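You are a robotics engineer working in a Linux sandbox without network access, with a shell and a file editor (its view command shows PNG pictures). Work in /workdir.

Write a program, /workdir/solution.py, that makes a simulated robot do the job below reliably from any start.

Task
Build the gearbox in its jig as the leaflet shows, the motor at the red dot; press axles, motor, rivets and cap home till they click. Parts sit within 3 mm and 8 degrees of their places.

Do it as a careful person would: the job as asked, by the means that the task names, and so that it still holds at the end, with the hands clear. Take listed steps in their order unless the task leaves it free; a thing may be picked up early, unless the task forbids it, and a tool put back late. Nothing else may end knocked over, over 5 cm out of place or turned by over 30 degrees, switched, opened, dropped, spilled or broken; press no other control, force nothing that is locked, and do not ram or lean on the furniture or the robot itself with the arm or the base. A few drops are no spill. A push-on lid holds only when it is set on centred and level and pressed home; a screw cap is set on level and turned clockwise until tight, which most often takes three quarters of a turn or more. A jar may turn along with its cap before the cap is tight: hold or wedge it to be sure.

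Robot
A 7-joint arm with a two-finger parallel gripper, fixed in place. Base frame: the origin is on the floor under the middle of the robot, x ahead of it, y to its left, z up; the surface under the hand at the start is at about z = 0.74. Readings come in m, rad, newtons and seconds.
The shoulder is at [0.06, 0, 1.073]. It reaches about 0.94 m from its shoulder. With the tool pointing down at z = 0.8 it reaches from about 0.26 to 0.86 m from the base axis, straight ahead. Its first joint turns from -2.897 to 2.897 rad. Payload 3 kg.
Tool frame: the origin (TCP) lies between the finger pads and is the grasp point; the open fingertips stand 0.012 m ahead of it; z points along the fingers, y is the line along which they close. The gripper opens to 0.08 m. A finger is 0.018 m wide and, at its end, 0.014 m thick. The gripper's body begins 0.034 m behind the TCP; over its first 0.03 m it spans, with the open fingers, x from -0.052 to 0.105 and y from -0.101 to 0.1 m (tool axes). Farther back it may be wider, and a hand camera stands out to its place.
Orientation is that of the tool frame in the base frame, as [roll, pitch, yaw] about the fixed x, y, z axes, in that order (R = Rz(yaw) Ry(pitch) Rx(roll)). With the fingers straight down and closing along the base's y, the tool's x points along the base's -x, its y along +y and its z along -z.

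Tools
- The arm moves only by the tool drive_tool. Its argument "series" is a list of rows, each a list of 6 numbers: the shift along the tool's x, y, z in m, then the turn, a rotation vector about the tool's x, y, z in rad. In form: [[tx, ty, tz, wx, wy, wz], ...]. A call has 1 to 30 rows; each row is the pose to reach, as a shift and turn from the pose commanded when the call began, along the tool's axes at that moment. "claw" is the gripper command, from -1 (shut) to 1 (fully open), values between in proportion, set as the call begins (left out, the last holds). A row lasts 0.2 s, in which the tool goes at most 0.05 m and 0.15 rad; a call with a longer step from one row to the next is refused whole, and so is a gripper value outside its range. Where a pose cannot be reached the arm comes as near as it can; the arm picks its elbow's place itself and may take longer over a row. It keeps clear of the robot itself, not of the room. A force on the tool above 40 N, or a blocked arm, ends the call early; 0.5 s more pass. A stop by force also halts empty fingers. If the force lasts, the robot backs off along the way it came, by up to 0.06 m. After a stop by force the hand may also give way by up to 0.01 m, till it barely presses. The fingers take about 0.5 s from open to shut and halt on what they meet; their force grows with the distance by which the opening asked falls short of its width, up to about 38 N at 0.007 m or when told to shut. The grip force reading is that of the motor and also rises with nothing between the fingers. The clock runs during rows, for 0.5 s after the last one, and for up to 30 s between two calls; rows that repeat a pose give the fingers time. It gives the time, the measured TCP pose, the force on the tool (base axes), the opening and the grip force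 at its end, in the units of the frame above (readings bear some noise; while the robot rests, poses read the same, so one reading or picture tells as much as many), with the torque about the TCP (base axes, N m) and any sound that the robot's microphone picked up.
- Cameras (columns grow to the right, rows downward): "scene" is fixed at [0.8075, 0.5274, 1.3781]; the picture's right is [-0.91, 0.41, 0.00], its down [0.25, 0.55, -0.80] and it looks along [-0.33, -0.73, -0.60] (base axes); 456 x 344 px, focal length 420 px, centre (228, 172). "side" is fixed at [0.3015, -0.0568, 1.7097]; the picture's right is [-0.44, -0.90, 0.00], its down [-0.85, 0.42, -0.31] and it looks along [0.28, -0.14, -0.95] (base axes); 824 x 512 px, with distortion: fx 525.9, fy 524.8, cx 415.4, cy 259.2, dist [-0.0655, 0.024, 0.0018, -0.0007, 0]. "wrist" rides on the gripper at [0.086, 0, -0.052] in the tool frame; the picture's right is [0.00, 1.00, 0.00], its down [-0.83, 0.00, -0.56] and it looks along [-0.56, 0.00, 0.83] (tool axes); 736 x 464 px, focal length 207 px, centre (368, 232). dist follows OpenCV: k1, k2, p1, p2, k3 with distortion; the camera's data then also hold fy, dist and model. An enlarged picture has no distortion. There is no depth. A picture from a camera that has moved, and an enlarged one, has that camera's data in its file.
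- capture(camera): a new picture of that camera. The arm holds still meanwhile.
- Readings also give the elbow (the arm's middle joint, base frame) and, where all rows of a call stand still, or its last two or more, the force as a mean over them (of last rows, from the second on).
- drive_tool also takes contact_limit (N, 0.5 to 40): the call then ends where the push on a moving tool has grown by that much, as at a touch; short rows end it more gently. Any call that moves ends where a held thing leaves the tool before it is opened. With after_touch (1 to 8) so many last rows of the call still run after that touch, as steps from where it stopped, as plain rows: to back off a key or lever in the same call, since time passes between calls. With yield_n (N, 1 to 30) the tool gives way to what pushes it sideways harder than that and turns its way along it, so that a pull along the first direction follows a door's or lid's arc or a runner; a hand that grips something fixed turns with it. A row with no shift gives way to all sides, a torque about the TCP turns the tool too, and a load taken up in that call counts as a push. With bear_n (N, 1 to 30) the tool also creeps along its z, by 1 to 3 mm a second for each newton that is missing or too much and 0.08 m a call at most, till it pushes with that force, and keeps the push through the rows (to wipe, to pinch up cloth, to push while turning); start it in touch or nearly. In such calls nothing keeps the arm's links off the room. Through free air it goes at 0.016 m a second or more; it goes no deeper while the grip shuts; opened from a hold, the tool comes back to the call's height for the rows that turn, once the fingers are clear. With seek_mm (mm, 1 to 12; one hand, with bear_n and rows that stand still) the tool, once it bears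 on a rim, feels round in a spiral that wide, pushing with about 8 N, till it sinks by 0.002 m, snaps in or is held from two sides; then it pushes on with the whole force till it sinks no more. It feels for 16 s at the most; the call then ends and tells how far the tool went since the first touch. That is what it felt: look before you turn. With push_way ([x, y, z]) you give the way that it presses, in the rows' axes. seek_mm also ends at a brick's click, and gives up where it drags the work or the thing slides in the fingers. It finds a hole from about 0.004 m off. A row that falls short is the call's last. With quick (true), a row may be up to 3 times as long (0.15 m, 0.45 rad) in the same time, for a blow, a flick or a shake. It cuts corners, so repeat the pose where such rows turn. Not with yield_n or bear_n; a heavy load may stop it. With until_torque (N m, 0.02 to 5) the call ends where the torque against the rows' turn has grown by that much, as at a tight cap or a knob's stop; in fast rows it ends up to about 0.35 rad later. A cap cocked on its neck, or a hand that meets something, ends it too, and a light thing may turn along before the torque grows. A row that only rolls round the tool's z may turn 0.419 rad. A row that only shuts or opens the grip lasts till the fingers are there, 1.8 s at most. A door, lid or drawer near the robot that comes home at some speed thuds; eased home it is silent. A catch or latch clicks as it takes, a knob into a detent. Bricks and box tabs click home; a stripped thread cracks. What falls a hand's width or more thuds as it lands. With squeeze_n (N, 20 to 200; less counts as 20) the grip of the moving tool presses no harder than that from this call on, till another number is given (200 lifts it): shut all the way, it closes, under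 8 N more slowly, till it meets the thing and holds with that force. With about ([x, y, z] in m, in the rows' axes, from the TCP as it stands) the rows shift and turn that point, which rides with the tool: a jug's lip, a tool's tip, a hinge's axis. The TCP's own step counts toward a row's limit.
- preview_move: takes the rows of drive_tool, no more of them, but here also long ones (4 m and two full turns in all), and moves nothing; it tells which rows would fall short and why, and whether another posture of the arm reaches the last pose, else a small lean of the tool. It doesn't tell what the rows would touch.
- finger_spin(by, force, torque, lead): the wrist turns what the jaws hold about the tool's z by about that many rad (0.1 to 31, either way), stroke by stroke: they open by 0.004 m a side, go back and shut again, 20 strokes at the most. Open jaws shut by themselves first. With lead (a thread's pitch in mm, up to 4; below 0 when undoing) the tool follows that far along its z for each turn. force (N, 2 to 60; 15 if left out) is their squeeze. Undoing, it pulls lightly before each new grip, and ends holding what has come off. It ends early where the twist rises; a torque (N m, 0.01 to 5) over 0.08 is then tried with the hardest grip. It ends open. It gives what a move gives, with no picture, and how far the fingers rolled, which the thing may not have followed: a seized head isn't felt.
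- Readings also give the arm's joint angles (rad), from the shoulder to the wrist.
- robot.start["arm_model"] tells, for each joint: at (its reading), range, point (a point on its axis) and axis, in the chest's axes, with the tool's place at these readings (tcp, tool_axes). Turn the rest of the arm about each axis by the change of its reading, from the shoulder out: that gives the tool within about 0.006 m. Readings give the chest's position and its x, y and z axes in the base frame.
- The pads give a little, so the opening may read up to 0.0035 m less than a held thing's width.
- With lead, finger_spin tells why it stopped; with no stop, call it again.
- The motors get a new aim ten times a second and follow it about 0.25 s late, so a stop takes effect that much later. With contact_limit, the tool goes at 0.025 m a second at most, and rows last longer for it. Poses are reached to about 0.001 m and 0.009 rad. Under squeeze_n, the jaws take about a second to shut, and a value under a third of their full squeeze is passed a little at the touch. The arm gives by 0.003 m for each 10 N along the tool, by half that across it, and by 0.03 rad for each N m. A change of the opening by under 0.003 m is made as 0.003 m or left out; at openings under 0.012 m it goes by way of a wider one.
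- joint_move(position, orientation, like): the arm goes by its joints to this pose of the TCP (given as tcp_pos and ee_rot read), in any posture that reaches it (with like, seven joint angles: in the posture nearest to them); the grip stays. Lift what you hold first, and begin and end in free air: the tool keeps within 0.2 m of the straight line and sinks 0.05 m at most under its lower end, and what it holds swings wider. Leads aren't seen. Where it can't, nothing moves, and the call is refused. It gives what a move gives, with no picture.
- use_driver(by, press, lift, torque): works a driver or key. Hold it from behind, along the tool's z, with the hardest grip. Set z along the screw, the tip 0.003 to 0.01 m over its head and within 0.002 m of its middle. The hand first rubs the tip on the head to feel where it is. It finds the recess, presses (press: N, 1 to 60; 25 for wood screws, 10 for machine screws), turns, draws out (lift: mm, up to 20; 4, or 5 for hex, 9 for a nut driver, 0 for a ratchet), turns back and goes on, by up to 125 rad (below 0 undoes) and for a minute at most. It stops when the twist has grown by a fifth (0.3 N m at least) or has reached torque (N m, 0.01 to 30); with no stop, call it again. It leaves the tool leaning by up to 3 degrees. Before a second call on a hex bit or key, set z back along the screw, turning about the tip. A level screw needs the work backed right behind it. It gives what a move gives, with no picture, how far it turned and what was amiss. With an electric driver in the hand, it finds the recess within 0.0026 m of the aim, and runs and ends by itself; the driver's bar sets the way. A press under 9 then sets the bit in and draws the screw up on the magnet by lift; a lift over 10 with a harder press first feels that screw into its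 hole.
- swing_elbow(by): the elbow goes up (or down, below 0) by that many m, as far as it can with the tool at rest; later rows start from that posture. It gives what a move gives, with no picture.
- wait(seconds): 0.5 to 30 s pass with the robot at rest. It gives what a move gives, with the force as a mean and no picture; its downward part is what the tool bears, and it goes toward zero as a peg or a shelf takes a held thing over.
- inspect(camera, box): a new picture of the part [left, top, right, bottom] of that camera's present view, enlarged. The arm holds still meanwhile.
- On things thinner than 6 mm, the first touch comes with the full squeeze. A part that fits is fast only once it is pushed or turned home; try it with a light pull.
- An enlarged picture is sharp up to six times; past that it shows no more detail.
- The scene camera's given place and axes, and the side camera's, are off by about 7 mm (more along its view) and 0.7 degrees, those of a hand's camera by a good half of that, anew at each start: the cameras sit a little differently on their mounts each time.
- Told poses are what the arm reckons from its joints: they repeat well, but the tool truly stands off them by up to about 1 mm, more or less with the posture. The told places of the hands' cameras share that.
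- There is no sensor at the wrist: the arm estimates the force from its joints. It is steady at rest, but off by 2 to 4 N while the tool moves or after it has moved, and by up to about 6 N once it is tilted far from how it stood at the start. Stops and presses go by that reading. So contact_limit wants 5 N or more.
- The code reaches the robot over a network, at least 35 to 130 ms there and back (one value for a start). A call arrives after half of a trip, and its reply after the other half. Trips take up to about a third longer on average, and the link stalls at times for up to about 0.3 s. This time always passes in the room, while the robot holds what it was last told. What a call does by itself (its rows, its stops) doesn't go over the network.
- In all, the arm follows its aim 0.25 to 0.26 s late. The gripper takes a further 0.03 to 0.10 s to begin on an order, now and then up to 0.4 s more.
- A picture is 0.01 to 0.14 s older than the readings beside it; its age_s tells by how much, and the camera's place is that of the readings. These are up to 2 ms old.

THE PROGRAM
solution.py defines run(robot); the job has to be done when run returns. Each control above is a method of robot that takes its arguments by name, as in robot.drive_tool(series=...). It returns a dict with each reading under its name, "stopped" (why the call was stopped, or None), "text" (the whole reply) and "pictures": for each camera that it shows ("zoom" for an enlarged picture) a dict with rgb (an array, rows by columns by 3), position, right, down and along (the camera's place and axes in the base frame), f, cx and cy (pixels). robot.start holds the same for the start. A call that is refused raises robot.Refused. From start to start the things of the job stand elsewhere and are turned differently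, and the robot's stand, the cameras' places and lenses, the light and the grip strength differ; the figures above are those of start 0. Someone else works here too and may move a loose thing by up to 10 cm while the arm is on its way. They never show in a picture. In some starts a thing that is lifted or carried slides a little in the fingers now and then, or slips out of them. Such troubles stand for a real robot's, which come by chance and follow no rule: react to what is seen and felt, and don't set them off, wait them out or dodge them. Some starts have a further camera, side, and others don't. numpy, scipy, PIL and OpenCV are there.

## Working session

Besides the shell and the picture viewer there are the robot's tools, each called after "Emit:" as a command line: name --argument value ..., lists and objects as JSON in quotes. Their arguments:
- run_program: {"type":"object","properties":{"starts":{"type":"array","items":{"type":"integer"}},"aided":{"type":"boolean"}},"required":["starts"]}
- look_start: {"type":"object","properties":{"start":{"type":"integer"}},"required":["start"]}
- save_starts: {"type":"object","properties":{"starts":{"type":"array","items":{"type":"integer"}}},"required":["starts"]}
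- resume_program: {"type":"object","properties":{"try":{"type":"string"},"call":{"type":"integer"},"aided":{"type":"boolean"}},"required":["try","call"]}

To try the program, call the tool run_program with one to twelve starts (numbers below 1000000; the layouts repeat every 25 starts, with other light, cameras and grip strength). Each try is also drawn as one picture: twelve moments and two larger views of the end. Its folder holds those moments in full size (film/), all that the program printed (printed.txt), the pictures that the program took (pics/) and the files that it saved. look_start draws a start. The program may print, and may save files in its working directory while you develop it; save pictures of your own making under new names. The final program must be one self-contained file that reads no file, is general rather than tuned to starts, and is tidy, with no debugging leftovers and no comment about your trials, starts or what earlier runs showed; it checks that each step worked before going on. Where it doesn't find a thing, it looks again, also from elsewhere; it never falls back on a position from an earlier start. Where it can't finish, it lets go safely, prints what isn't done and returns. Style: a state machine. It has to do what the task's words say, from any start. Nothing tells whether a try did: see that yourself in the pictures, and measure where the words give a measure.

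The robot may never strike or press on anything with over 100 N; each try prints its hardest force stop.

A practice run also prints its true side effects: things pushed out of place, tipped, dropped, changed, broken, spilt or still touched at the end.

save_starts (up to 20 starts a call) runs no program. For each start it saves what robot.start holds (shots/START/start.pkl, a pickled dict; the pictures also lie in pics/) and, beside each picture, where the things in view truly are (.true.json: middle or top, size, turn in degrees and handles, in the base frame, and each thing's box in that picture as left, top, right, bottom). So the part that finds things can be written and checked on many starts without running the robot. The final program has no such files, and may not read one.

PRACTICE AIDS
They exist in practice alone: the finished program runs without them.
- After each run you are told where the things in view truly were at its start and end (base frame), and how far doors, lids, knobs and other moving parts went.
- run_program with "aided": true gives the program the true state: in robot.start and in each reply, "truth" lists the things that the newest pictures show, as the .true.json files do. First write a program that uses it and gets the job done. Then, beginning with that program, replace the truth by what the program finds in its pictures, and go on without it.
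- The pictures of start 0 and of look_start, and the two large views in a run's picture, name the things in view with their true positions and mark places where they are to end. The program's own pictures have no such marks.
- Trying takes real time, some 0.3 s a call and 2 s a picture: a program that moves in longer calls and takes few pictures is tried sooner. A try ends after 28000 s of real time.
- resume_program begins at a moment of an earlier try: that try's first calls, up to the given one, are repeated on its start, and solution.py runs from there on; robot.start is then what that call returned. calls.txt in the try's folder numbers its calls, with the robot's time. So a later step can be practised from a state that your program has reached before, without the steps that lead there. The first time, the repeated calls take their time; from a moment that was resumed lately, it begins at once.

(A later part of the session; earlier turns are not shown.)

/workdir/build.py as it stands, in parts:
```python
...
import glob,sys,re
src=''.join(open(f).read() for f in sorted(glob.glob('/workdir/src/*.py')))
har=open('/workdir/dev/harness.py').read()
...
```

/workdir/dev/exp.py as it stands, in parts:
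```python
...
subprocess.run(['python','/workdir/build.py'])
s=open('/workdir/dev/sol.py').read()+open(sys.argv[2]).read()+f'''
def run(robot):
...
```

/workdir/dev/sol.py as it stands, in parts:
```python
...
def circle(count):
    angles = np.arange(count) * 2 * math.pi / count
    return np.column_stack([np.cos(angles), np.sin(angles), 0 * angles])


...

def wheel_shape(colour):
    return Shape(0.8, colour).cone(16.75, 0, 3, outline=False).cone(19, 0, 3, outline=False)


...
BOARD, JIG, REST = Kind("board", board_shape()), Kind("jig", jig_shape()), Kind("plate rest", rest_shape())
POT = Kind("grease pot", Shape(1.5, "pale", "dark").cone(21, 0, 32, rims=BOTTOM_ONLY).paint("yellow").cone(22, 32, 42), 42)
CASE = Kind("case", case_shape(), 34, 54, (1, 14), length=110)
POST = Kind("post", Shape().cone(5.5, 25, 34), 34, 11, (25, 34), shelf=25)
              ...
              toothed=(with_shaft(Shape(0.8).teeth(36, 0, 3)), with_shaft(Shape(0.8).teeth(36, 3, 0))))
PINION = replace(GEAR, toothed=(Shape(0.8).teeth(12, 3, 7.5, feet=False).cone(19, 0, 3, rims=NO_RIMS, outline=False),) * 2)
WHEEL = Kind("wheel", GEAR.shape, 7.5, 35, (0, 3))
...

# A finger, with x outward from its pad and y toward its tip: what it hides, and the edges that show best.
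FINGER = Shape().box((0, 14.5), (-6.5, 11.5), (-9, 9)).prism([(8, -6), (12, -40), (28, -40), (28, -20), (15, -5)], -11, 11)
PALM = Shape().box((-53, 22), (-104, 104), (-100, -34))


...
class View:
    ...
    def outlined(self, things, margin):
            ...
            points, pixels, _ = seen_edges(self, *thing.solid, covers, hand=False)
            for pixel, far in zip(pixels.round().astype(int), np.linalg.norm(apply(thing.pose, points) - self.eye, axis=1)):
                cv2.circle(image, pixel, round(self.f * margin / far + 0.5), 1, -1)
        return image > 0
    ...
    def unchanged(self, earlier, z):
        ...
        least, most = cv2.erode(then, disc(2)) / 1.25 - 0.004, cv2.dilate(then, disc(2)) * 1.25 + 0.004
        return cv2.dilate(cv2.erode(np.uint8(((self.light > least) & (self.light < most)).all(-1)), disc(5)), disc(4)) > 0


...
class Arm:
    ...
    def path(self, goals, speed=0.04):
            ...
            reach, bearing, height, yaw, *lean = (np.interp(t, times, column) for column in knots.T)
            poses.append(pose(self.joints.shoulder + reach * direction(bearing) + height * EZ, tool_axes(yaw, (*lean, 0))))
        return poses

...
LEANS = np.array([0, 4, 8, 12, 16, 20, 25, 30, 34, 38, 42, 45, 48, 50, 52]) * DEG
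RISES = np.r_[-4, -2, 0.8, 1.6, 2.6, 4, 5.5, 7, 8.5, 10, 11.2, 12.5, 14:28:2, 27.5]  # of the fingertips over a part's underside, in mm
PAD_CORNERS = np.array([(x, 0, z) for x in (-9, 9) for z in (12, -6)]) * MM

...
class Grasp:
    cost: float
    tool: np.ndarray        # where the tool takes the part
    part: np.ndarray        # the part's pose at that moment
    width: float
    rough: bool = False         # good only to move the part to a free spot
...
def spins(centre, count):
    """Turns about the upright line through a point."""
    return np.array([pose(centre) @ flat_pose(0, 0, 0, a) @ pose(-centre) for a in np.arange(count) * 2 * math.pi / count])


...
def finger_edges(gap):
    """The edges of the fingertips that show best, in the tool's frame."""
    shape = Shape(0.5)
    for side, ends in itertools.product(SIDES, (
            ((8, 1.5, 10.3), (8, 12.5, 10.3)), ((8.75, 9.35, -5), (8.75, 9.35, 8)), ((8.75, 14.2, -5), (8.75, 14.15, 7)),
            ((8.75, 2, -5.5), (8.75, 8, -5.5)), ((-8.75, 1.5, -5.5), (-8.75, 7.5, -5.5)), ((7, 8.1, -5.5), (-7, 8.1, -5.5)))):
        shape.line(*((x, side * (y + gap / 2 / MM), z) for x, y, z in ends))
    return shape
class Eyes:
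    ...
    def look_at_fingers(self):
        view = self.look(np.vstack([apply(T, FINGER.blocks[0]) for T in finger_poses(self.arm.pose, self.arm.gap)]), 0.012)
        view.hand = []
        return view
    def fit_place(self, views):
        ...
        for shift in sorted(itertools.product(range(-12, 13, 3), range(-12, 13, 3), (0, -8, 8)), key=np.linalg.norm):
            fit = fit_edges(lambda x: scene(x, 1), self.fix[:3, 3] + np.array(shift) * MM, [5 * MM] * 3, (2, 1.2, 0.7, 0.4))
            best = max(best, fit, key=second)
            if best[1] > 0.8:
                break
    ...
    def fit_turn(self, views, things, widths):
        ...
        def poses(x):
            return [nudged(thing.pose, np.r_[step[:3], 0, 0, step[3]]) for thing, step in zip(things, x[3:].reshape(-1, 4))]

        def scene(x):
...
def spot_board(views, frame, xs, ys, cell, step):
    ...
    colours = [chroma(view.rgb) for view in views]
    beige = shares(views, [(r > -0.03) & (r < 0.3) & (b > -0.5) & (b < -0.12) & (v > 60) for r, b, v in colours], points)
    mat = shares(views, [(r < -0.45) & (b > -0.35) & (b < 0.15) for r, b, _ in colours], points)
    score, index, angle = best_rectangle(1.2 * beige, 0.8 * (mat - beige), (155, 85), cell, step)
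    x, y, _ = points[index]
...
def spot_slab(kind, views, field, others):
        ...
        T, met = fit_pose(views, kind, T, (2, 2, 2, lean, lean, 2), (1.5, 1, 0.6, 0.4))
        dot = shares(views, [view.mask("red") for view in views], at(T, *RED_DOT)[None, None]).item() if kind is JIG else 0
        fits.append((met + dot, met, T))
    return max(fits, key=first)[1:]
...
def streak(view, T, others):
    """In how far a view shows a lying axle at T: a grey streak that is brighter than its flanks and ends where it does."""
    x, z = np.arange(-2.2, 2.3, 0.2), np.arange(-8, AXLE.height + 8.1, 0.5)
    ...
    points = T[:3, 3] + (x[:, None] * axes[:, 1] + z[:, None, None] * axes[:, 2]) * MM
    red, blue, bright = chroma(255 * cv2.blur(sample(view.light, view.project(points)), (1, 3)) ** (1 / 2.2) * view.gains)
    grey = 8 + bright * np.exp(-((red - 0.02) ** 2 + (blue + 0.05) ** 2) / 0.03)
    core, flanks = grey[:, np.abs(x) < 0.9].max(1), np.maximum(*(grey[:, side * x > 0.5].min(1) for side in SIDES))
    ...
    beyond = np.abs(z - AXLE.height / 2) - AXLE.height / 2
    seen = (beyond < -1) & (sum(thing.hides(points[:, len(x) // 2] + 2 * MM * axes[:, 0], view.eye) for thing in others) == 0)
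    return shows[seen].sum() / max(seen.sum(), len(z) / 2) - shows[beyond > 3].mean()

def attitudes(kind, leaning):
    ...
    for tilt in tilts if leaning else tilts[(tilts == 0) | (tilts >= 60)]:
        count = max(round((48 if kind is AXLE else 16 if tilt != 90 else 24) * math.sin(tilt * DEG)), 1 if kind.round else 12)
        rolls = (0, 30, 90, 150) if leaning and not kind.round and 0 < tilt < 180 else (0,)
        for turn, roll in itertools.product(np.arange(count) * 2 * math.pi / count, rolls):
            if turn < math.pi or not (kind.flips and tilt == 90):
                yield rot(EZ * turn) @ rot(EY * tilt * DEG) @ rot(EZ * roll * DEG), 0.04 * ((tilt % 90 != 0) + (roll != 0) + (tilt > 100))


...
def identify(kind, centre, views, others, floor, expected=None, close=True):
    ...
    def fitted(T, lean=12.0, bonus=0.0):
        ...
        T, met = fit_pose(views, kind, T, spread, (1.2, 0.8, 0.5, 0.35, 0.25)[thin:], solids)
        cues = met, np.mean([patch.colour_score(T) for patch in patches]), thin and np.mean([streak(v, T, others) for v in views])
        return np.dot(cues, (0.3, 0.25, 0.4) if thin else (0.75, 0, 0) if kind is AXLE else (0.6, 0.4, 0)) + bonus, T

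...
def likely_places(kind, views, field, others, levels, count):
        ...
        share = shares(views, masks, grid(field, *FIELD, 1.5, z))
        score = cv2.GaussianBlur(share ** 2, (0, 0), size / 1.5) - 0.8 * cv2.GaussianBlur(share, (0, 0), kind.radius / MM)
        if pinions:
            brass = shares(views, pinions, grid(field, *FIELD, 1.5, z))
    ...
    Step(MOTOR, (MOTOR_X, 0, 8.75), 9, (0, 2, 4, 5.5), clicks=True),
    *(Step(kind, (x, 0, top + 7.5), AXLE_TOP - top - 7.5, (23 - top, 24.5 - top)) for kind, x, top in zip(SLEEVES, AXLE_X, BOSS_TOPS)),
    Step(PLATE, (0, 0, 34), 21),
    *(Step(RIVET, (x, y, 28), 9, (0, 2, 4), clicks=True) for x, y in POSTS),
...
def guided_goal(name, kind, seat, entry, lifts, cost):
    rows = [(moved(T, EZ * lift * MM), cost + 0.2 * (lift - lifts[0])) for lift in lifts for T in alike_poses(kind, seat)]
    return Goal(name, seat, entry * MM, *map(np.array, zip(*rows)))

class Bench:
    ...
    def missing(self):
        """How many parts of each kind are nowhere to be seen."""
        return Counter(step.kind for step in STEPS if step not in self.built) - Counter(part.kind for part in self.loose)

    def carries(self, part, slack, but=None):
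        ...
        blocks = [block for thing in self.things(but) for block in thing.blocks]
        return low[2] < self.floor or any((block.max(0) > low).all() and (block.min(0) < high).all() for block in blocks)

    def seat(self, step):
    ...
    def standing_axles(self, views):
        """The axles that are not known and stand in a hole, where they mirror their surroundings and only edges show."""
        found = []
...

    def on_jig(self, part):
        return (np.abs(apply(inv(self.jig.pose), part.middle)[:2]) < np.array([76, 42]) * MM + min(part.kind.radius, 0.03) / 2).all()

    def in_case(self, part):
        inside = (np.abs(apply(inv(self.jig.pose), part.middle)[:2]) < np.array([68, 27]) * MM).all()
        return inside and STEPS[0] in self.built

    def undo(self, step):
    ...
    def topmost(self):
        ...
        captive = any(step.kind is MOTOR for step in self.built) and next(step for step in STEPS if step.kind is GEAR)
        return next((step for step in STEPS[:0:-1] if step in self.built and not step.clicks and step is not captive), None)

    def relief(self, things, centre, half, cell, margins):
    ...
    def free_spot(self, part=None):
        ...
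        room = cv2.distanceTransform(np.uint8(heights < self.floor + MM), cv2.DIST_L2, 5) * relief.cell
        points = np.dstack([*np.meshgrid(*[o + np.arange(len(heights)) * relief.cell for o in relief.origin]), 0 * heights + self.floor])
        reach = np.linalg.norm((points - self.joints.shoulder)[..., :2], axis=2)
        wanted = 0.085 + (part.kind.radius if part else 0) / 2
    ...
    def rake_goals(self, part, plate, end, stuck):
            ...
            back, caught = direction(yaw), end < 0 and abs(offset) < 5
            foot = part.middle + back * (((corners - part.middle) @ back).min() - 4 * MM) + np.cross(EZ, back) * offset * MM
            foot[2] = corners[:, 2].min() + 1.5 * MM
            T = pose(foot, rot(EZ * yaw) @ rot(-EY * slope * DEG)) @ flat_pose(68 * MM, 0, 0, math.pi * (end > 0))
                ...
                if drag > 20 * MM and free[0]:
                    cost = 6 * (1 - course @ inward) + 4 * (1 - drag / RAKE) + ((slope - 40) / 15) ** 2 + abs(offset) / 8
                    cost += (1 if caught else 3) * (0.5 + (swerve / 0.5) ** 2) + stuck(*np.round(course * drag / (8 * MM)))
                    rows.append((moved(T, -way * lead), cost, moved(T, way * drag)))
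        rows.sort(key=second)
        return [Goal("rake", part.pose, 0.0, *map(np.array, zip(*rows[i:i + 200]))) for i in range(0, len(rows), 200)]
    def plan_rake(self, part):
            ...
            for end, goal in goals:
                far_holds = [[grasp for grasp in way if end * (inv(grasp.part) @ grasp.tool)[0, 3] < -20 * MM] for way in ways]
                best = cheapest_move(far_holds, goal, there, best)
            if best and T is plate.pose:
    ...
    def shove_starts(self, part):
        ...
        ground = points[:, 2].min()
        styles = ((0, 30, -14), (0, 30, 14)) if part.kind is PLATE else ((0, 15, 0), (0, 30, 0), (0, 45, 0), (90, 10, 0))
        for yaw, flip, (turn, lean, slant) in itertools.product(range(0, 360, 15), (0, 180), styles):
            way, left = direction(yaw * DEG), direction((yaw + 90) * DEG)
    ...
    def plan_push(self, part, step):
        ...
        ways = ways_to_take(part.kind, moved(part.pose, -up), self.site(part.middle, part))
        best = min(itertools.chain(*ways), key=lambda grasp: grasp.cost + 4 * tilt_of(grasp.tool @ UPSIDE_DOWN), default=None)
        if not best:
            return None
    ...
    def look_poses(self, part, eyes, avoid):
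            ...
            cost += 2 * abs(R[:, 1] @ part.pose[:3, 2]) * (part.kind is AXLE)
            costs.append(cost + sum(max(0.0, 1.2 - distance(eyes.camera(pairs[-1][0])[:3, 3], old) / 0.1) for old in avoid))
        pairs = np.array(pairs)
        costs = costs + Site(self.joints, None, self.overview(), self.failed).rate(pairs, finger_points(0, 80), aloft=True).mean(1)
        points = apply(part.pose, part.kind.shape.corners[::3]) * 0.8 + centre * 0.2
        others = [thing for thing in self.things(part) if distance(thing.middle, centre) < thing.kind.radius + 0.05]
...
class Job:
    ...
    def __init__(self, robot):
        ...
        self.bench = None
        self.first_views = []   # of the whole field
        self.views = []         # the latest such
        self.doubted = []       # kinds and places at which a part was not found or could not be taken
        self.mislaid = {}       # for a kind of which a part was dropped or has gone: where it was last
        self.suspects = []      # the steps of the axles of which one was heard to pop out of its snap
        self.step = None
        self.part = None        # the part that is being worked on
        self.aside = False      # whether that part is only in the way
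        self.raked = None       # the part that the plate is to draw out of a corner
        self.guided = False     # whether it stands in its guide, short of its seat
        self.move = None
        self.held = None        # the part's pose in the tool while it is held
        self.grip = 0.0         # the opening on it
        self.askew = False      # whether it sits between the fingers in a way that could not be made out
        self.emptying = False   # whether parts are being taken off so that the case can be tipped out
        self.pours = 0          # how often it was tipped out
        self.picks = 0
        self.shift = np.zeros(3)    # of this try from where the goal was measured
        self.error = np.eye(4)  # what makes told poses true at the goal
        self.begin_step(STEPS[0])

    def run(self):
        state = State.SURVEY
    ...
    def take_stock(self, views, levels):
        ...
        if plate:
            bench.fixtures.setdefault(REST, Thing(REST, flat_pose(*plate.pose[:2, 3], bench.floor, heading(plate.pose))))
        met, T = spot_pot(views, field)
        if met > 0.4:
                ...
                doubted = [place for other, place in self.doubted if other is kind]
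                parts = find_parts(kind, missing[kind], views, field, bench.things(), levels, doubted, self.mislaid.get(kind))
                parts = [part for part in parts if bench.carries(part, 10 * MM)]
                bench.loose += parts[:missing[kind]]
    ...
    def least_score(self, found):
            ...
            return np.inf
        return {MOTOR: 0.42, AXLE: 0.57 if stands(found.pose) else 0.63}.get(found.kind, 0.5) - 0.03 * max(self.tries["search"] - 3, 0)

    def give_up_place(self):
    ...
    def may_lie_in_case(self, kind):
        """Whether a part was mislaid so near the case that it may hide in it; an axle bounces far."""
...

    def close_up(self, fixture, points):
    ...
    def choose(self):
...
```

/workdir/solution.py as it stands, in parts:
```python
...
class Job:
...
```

```bash
cd /workdir; rm -rf /tmp/src_before; cp -r src /tmp/src_before; cp dev/sol.py /tmp/sol_before.py; python - <<'E'
import sys; sys.path.insert(0,'/workdir/dev')
from ed import *
sub('c_models','''POT = Kind("grease pot", Shape(1.5, "pale", "dark").cone(21, 0, 32, rims=BOTTOM_ONLY).paint("yellow").cone(22, 32, 42), 42)
''','''POT = Kind("grease pot", pot_shape(), 42)
''')
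sub('c_models','''def wheel_shape(colour):
    return Shape(0.8, colour).cone(16.75, 0, 3, outline=False).cone(19, 0, 3, outline=False)
''','''def pot_shape():
    return Shape(1.5, "pale", "dark").cone(21, 0, 32, rims=BOTTOM_ONLY).paint("yellow").cone(22, 32, 42)


def wheel_shape(colour):
    return Shape(0.8, colour).cone(16.75, 0, 3, outline=False).cone(19, 0, 3, outline=False)


def pinion_shape():
    return Shape(0.8).teeth(12, 3, 7.5, feet=False).cone(19, 0, 3, rims=NO_RIMS, outline=False)
''')
sub('c_models','''toothed=(Shape(0.8).teeth(12, 3, 7.5, feet=False).cone(19, 0, 3, rims=NO_RIMS, outline=False),) * 2)''','''toothed=(pinion_shape(),) * 2)''')
sub('c_models','''FINGER = Shape().box((0, 14.5), (-6.5, 11.5), (-9, 9)).prism([(8, -6), (12, -40), (28, -40), (28, -20), (15, -5)], -11, 11)
''','''FINGER = Shape().box((0, 14.5), (-6.5, 11.5), (-9, 9))
FINGER.prism([(8, -6), (12, -40), (28, -40), (28, -20), (15, -5)], -11, 11)
''')
sub('c_models',"# A finger, with x outward from its pad and y toward its tip: what it hides, and the edges that show best.","# What the hand hides in a picture. A finger has its x outward from its pad and its y toward its tip.")
sub('d_view','''            for pixel, far in zip(pixels.round().astype(int), np.linalg.norm(apply(thing.pose, points) - self.eye, axis=1)):
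''','''            distances = np.linalg.norm(apply(thing.pose, points) - self.eye, axis=1)
            for pixel, far in zip(pixels.round().astype(int), distances):
''')
sub('d_view','''        return cv2.dilate(cv2.erode(np.uint8(((self.light > least) & (self.light < most)).all(-1)), disc(5)), disc(4)) > 0
''','''        alike = np.uint8(((self.light > least) & (self.light < most)).all(-1))
        return cv2.dilate(cv2.erode(alike, disc(5)), disc(4)) > 0
''')
sub('e_arm','''            poses.append(pose(self.joints.shoulder + reach * direction(bearing) + height * EZ, tool_axes(yaw, (*lean, 0))))
''','''            place = self.joints.shoulder + reach * direction(bearing) + height * EZ
            poses.append(pose(place, tool_axes(yaw, (*lean, 0))))
''')
sub('f_plan','''RISES = np.r_[-4, -2, 0.8, 1.6, 2.6, 4, 5.5, 7, 8.5, 10, 11.2, 12.5, 14:28:2, 27.5]  # of the fingertips over a part's underside, in mm
''','''# The heights of the fingertips over a part's underside that are tried, in mm.
RISES = np.r_[-4, -2, 0.8, 1.6, 2.6, 4, 5.5, 7, 8.5, 10, 11.2, 12.5, 14:28:2, 27.5]
''')
sub('f_plan','''    return np.array([pose(centre) @ flat_pose(0, 0, 0, a) @ pose(-centre) for a in np.arange(count) * 2 * math.pi / count])
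''','''    angles = np.arange(count) * 2 * math.pi / count
    return np.array([pose(centre) @ flat_pose(0, 0, 0, angle) @ pose(-centre) for angle in angles])
''')
sub('f_plan','''    cost: float
    tool: np.ndarray        # where the tool takes the part
    part: np.ndarray        # the part's pose at that moment
''','''    """A way to take a part and, once that is planned, where to bring it."""
    cost: float
    tool: np.ndarray            # where the tool takes the part
    part: np.ndarray            # the part's pose at that moment
''')
sub('g_eyes','''    shape = Shape(0.5)
    for side, ends in itertools.product(SIDES, (
            ((8, 1.5, 10.3), (8, 12.5, 10.3)), ((8.75, 9.35, -5), (8.75, 9.35, 8)), ((8.75, 14.2, -5), (8.75, 14.15, 7)),
            ((8.75, 2, -5.5), (8.75, 8, -5.5)), ((-8.75, 1.5, -5.5), (-8.75, 7.5, -5.5)), ((7, 8.1, -5.5), (-7, 8.1, -5.5)))):
''','''    lines = (((8, 1.5, 10.3), (8, 12.5, 10.3)), ((8.75, 9.35, -5), (8.75, 9.35, 8)),
             ((8.75, 14.2, -5), (8.75, 14.15, 7)), ((8.75, 2, -5.5), (8.75, 8, -5.5)),
             ((-8.75, 1.5, -5.5), (-8.75, 7.5, -5.5)), ((7, 8.1, -5.5), (-7, 8.1, -5.5)))
    shape = Shape(0.5)
    for side, ends in itertools.product(SIDES, lines):
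''')
sub('g_eyes','''        view = self.look(np.vstack([apply(T, FINGER.blocks[0]) for T in finger_poses(self.arm.pose, self.arm.gap)]), 0.012)
''','''        tips = [apply(T, FINGER.blocks[0]) for T in finger_poses(self.arm.pose, self.arm.gap)]
        view = self.look(np.vstack(tips), 0.012)
''')
sub('g_eyes','''            fit = fit_edges(lambda x: scene(x, 1), self.fix[:3, 3] + np.array(shift) * MM, [5 * MM] * 3, (2, 1.2, 0.7, 0.4))
            best = max(best, fit, key=second)
''','''            start = self.fix[:3, 3] + np.array(shift) * MM
            best = max(best, fit_edges(lambda x: scene(x, 1), start, [5 * MM] * 3, (2, 1.2, 0.7, 0.4)), key=second)
''')
sub('g_eyes','''            return [nudged(thing.pose, np.r_[step[:3], 0, 0, step[3]]) for thing, step in zip(things, x[3:].reshape(-1, 4))]
''','''            steps = x[3:].reshape(-1, 4)
            return [nudged(thing.pose, np.r_[step[:3], 0, 0, step[3]]) for thing, step in zip(things, steps)]
''')
sub('h_find','''    beige = shares(views, [(r > -0.03) & (r < 0.3) & (b > -0.5) & (b < -0.12) & (v > 60) for r, b, v in colours], points)
    mat = shares(views, [(r < -0.45) & (b > -0.35) & (b < 0.15) for r, b, _ in colours], points)
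''','''    beiges = [(r > -0.03) & (r < 0.3) & (b > -0.5) & (b < -0.12) & (v > 60) for r, b, v in colours]
    mats = [(r < -0.45) & (b > -0.35) & (b < 0.15) for r, b, _ in colours]
    beige, mat = shares(views, beiges, points), shares(views, mats, points)
''')
sub('h_find','''        dot = shares(views, [view.mask("red") for view in views], at(T, *RED_DOT)[None, None]).item() if kind is JIG else 0
''','''        dot = kind is JIG and shares(views, [view.mask("red") for view in views], at(T, *RED_DOT)[None, None]).item()
''')
sub('h_find','''"""In how far a view shows a lying axle at T: a grey streak that is brighter than its flanks and ends where it does."""''','''"""In how far a view shows a lying axle at T: a grey streak, brighter than its flanks, that ends where it does."""''')
sub('h_find','''    red, blue, bright = chroma(255 * cv2.blur(sample(view.light, view.project(points)), (1, 3)) ** (1 / 2.2) * view.gains)
''','''    light = cv2.blur(sample(view.light, view.project(points)), (1, 3))
    red, blue, bright = chroma(255 * light ** (1 / 2.2) * view.gains)
''')
sub('h_find','''    seen = (beyond < -1) & (sum(thing.hides(points[:, len(x) // 2] + 2 * MM * axes[:, 0], view.eye) for thing in others) == 0)
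''','''    front = points[:, len(x) // 2] + 2 * MM * axes[:, 0]
    seen = (beyond < -1) & (sum(thing.hides(front, view.eye) for thing in others) == 0)
''')
sub('h_find','''        count = max(round((48 if kind is AXLE else 16 if tilt != 90 else 24) * math.sin(tilt * DEG)), 1 if kind.round else 12)
''','''        most = 48 if kind is AXLE else 16 if tilt != 90 else 24
        count = max(round(most * math.sin(tilt * DEG)), 1 if kind.round else 12)
''')
sub('h_find','''                yield rot(EZ * turn) @ rot(EY * tilt * DEG) @ rot(EZ * roll * DEG), 0.04 * ((tilt % 90 != 0) + (roll != 0) + (tilt > 100))
''','''                oddness = (tilt % 90 != 0) + (roll != 0) + (tilt > 100)
                yield rot(EZ * turn) @ rot(EY * tilt * DEG) @ rot(EZ * roll * DEG), 0.04 * oddness
''')
sub('h_find','''        cues = met, np.mean([patch.colour_score(T) for patch in patches]), thin and np.mean([streak(v, T, others) for v in views])
''','''        colours = np.mean([patch.colour_score(T) for patch in patches])
        cues = met, colours, thin and np.mean([streak(view, T, others) for view in views])
''')
sub('h_find','''        score = cv2.GaussianBlur(share ** 2, (0, 0), size / 1.5) - 0.8 * cv2.GaussianBlur(share, (0, 0), kind.radius / MM)
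''','''        around = cv2.GaussianBlur(share, (0, 0), kind.radius / MM)
        score = cv2.GaussianBlur(share ** 2, (0, 0), size / 1.5) - 0.8 * around
''')
sub('i_bench','''(23 - top, 24.5 - top)) for kind, x, top in zip(SLEEVES, AXLE_X, BOSS_TOPS)),''','''(23 - top, 24.5 - top))
      for kind, x, top in zip(SLEEVES, AXLE_X, BOSS_TOPS)),''')
sub('i_bench','''cost + 0.2 * (lift - lifts[0])) for lift in lifts for T in alike_poses(kind, seat)]''','''cost + 0.2 * (lift - lifts[0]))
            for lift in lifts for T in alike_poses(kind, seat)]''')
sub('i_bench','''        return Counter(step.kind for step in STEPS if step not in self.built) - Counter(part.kind for part in self.loose)
''','''        needed = Counter(step.kind for step in STEPS if step not in self.built)
        return needed - Counter(part.kind for part in self.loose)
''')
sub('i_bench','''        return low[2] < self.floor or any((block.max(0) > low).all() and (block.min(0) < high).all() for block in blocks)
''','''        return low[2] < self.floor or any(((block.max(0) > low) & (block.min(0) < high)).all() for block in blocks)
''')
sub('i_bench','''        return [self.board.pose @ pose(np.r_[place, HOLDERS[AXLE][1]] * MM) for place in AXLE_CUPS] + \\
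            [self.seat(step) for step in STEPS if step.kind is AXLE and step not in self.built and STEPS[0] in self.built]
''','''        cups = [self.board.pose @ pose(np.r_[place, HOLDERS[AXLE][1]] * MM) for place in AXLE_CUPS]
        bosses = [self.seat(step) for step in STEPS if step.kind is AXLE and step not in self.built]
        return cups + bosses if STEPS[0] in self.built else cups
''')
sub('i_bench','''"""The axles that are not known and stand in a hole, where they mirror their surroundings and only edges show."""''','''"""The axles that are not known and stand in a hole, where they mirror what is near and only edges show."""''')
sub('i_bench','''        return (np.abs(apply(inv(self.jig.pose), part.middle)[:2]) < np.array([76, 42]) * MM + min(part.kind.radius, 0.03) / 2).all()
''','''        return self.within(part, np.array([76, 42]) * MM + min(part.kind.radius, 0.03) / 2)
''')
sub('i_bench','''        inside = (np.abs(apply(inv(self.jig.pose), part.middle)[:2]) < np.array([68, 27]) * MM).all()
        return inside and STEPS[0] in self.built
''','''        return self.within(part, np.array([68, 27]) * MM) and STEPS[0] in self.built
''')
sub('i_bench','''    def on_jig(self, part):
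''','''    def within(self, part, halves):
        """Whether a part lies in a rectangle round the jig's middle."""
        return (np.abs(apply(inv(self.jig.pose), part.middle)[:2]) < halves).all()

    def on_jig(self, part):
''')
sub('i_bench','''        return next((step for step in STEPS[:0:-1] if step in self.built and not step.clicks and step is not captive), None)
''','''        free = (step for step in STEPS[:0:-1] if step in self.built and not step.clicks and step is not captive)
        return next(free, None)
''')
sub('i_bench','''        points = np.dstack([*np.meshgrid(*[o + np.arange(len(heights)) * relief.cell for o in relief.origin]), 0 * heights + self.floor])
''','''        x, y = np.meshgrid(*[start + np.arange(len(heights)) * relief.cell for start in relief.origin])
        points = np.dstack([x, y, 0 * heights + self.floor])
''')
sub('i_bench','''            foot = part.middle + back * (((corners - part.middle) @ back).min() - 4 * MM) + np.cross(EZ, back) * offset * MM
''','''            behind = ((corners - part.middle) @ back).min() - 4 * MM
            foot = part.middle + back * behind + np.cross(EZ, back) * offset * MM
''')
sub('i_bench','''                    cost = 6 * (1 - course @ inward) + 4 * (1 - drag / RAKE) + ((slope - 40) / 15) ** 2 + abs(offset) / 8
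                    cost += (1 if caught else 3) * (0.5 + (swerve / 0.5) ** 2) + stuck(*np.round(course * drag / (8 * MM)))
''','''                    cost = 6 * (1 - course @ inward) + 4 * (1 - drag / RAKE) + ((slope - 40) / 15) ** 2
                    cost += abs(offset) / 8 + (1 if caught else 3) * (0.5 + (swerve / 0.5) ** 2)
                    cost += stuck(*np.round(course * drag / (8 * MM)))
''')
sub('i_bench','''(inv(grasp.part) @ grasp.tool)[0, 3] < -20 * MM] for way in ways]''','''(inv(grasp.part) @ grasp.tool)[0, 3] < -20 * MM]
                             for way in ways]''')
sub('i_bench','''        styles = ((0, 30, -14), (0, 30, 14)) if part.kind is PLATE else ((0, 15, 0), (0, 30, 0), (0, 45, 0), (90, 10, 0))
''','''        with_a_corner, with_a_side = ((0, 30, -14), (0, 30, 14)), ((0, 15, 0), (0, 30, 0), (0, 45, 0), (90, 10, 0))
        styles = with_a_corner if part.kind is PLATE else with_a_side
''')
sub('i_bench','''        best = min(itertools.chain(*ways), key=lambda grasp: grasp.cost + 4 * tilt_of(grasp.tool @ UPSIDE_DOWN), default=None)
''','''        best = min(itertools.chain(*ways), default=None,
                   key=lambda grasp: grasp.cost + 4 * tilt_of(grasp.tool @ UPSIDE_DOWN))
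''')
sub('i_bench','''            costs.append(cost + sum(max(0.0, 1.2 - distance(eyes.camera(pairs[-1][0])[:3, 3], old) / 0.1) for old in avoid))
''','''            eye = eyes.camera(pairs[-1][0])[:3, 3]
            costs.append(cost + sum(max(0.0, 1.2 - distance(eye, old) / 0.1) for old in avoid))
''')
sub('i_bench','''        costs = costs + Site(self.joints, None, self.overview(), self.failed).rate(pairs, finger_points(0, 80), aloft=True).mean(1)
''','''        site = Site(self.joints, None, self.overview(), self.failed)
        costs = costs + site.rate(pairs, finger_points(0, 80), aloft=True).mean(1)
''')
sub('j_job','''            bench.fixtures.setdefault(REST, Thing(REST, flat_pose(*plate.pose[:2, 3], bench.floor, heading(plate.pose))))
''','''            under_it = flat_pose(*plate.pose[:2, 3], bench.floor, heading(plate.pose))
            bench.fixtures.setdefault(REST, Thing(REST, under_it))
''')
sub('j_job','''                parts = find_parts(kind, missing[kind], views, field, bench.things(), levels, doubted, self.mislaid.get(kind))
''','''                last_seen = self.mislaid.get(kind)
                parts = find_parts(kind, missing[kind], views, field, bench.things(), levels, doubted, last_seen)
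''')
sub('j_job','''        return {MOTOR: 0.42, AXLE: 0.57 if stands(found.pose) else 0.63}.get(found.kind, 0.5) - 0.03 * max(self.tries["search"] - 3, 0)
''','''        least = {MOTOR: 0.42, AXLE: 0.57 if stands(found.pose) else 0.63}.get(found.kind, 0.5)
        return least - 0.03 * max(self.tries["search"] - 3, 0)
''')
sub('j_job','''        return kind in self.mislaid and (kind is AXLE or distance(self.mislaid[kind][:2], self.bench.jig.middle[:2]) < 0.12)
''','''        place = self.mislaid.get(kind)
        return place is not None and (kind is AXLE or distance(place[:2], self.bench.jig.middle[:2]) < 0.12)
''')
sub('j_job','''"""Measures how the part sits between the fingers, where it may have slid or swung. Tells how well it matches."""''','''"""Measures how the part sits in the fingers, where it may have slid or swung. Tells how well it matches."""''')
sub('j_job','''            in_the_way += [part for part in bench.loose if part.kind is not PLATE and self.tries[part] < 3 and bench.cornered(part)]
''','''            in_the_way += [part for part in bench.loose
                           if part.kind is not PLATE and self.tries[part] < 3 and bench.cornered(part)]
''')
sub('j_job','''"""Presses the held part home till it clicks; gently, an axle that is down already, or the fingers slide on it."""''','''"""Presses the held part home till it clicks; an axle that is down already gently, lest the fingers slide."""''')
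cut('j_job','        self.first_views = []   # of the whole field','        self.begin_step(STEPS[0])\n\n    def run','''        self.first_views = []       # of the whole field
        self.views = []             # the latest such
        self.doubted = []           # kinds and places at which a part was not found or could not be taken
        self.mislaid = {}           # for a kind of which a part was dropped or has gone: where it was last
        self.suspects = []          # the steps of the axles of which one was heard to pop out of its snap
        self.step = None
        self.part = None            # the part that is being worked on
        self.aside = False          # whether that part is only in the way
        self.raked = None           # the part that the plate is to draw out of a corner
        self.guided = False         # whether the part stands in its guide, short of its seat
        self.move = None
        self.held = None            # the part's pose in the tool while it is held
        self.grip = 0.0             # the opening on it
        self.askew = False          # whether it sits between the fingers in a way that could not be made out
        self.emptying = False       # whether parts are being taken off so that the case can be tipped out
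        self.pours = 0              # how often it was tipped out
        self.picks = 0
        self.shift = np.zeros(3)    # of this try from where the goal was measured
        self.error = np.eye(4)      # what makes told poses true at the goal
''')
E
cat dev/ed.py; awk 'length>120 {print FILENAME":"FNR": "length": "$0}' src/*.py | cut -c1-220; sed -n 38,66p src/j_job.py
```

```text
def sub(f,a,b,n=1):
    f='/workdir/src/'+f.removesuffix('.py')+'.py' if '/' not in f else f
    s=open(f).read(); assert s.count(a)>=1,(f,a); open(f,'w').write(s.replace(a,b) if n==0 else s.replace(a,b,n))
def cut(f,a,b,new):
    "replaces from the start of a up to the start of b (None: the end)"
    f='/workdir/src/'+f.removesuffix('.py')+'.py' if '/' not in f else f
    s=open(f).read(); i=s.index(a); j=len(s) if b is None else s.index(b,i+1); open(f,'w').write(s[:i]+new+s[j:])


class Job:
    """The state machine. Each state is the method of its name and returns the state that follows."""

    def __init__(self, robot):
        self.robot = robot
        self.arm = Arm(robot)
        self.eyes = Eyes(robot, self.arm)
        self.bench = None
        self.first_views = []       # of the whole field
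        self.views = []             # the latest such
        self.doubted = []           # kinds and places at which a part was not found or could not be taken
        self.mislaid = {}           # for a kind of which a part was dropped or has gone: where it was last
        self.suspects = []          # the steps of the axles of which one was heard to pop out of its snap
        self.step = None
        self.part = None            # the part that is being worked on
        self.aside = False          # whether that part is only in the way
        self.raked = None           # the part that the plate is to draw out of a corner
        self.guided = False         # whether the part stands in its guide, short of its seat
        self.move = None
        self.held = None            # the part's pose in the tool while it is held
        self.grip = 0.0             # the opening on it
        self.askew = False          # whether it sits between the fingers in a way that could not be made out
        self.emptying = False       # whether parts are being taken off so that the case can be tipped out
        self.pours = 0              # how often it was tipped out
        self.picks = 0
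        self.shift = np.zeros(3)    # of this try from where the goal was measured
        self.error = np.eye(4)      # what makes told poses true at the goal
```

```bash
cd /workdir; python - <<'E'
import sys; sys.path.insert(0,'/workdir/dev')
from ed import *
sub('j_job','''        while state is not State.DONE:
            state = self.enter(state)
''','''        while state is not State.DONE:
            try:
                state = self.enter(state)
            except Exception as fault:
                print(f"Fault in state {state.name}: {fault!r}")
                state = State.DONE if state is State.FINISH else State.FINISH
''')
cut('j_job','''        """Takes the hand clear and tells what is not done."""''','''\n\ndef run(robot)''','''        """Tells what is not done, puts down what is held and takes the hand clear."""
        left = [step.kind.name for step in STEPS if not self.bench or step not in self.bench.built]
        print("Not built in: " + ", ".join(left) if left else "The gearbox is built.")
        if self.held is not None:
            self.set_down()
        if self.bench:
            self.travel(pose(self.bench.free_spot() + 0.22 * EZ, tool_axes(yaw_and_lean(self.arm.aim)[0])))
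        return State.DONE
''')
import glob
for f in sorted(glob.glob('/workdir/src/*.py')):
    s=open(f).read().strip('\n')+'\n'
    open(f,'w').write(s if 'a_head' in f else '\n\n'+s)
E
python build.py final; python - <<'E'
import ast,re,collections
s=open('/workdir/solution.py').read(); t=ast.parse(s)
words=collections.Counter(re.findall(r'\w+',s))
names=set()
for n in ast.walk(t):
    if isinstance(n,(ast.FunctionDef,ast.ClassDef)): names.add(n.name)
    if isinstance(n,ast.Name) and isinstance(n.ctx,ast.Store): names.add(n.id)
    if isinstance(n,ast.Attribute) and isinstance(n.ctx,ast.Store): names.add(n.attr)
    if isinstance(n,ast.alias): names.add(n.asname or n.name)
    if isinstance(n,ast.arg): names.add(n.arg)
print('once:',sorted(n for n in names if words[n]<2))
for f in ast.walk(t):
    if isinstance(f,ast.FunctionDef):
        st={n.id for n in ast.walk(f) if isinstance(n,ast.Name) and isinstance(n.ctx,ast.Store)}|{a.arg for a in f.args.args}
        ld={n.id for n in ast.walk(f) if isinstance(n,ast.Name) and isinstance(n.ctx,ast.Load)}
        u=st-ld-{'_','self'}
        if u: print(f.name,u)
print(len(s.splitlines()), re.findall(r'\n{4,}',s), [l for l in s.splitlines() if l!=l.rstrip()])
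E
grep -n "print(" solution.py; grep -n -i -E "start [0-9]|run [0-9]|trial|layout|debug|todo" solution.py
```

```text
once: ['align', 'carry', 'check', 'choose', 'empty', 'finish', 'locate', 'pick', 'release', 'shove', 'verify', 'withdraw']
release {'bench'}
2863 [] []
2199:                print(f"Fault in state {state.name}: {fault!r}")
2854:        print("Not built in: " + ", ".join(left) if left else "The gearbox is built.")
```

```bash
cd /workdir; python - <<'E'
import sys; sys.path.insert(0,'/workdir/dev')
from ed import *
sub('j_job','''        arm, bench, part, goal = self.arm, self.bench, self.part, self.move.goal
        part.pose = self.error @ arm.pose @ self.held''','''        arm, part, goal = self.arm, self.part, self.move.goal
        part.pose = self.error @ arm.pose @ self.held''')
E
python build.py dev; grep -n "^INJECT\|^RESUME\|^STOP_AFTER" solution.py; du -sh runs; df -h /workdir | tail -1
```

```text
2966:RESUME = None
2967:INJECT = 0
2983:STOP_AFTER = 99
18G	runs
/dev/vda        252G   20G   62G  25% /
```

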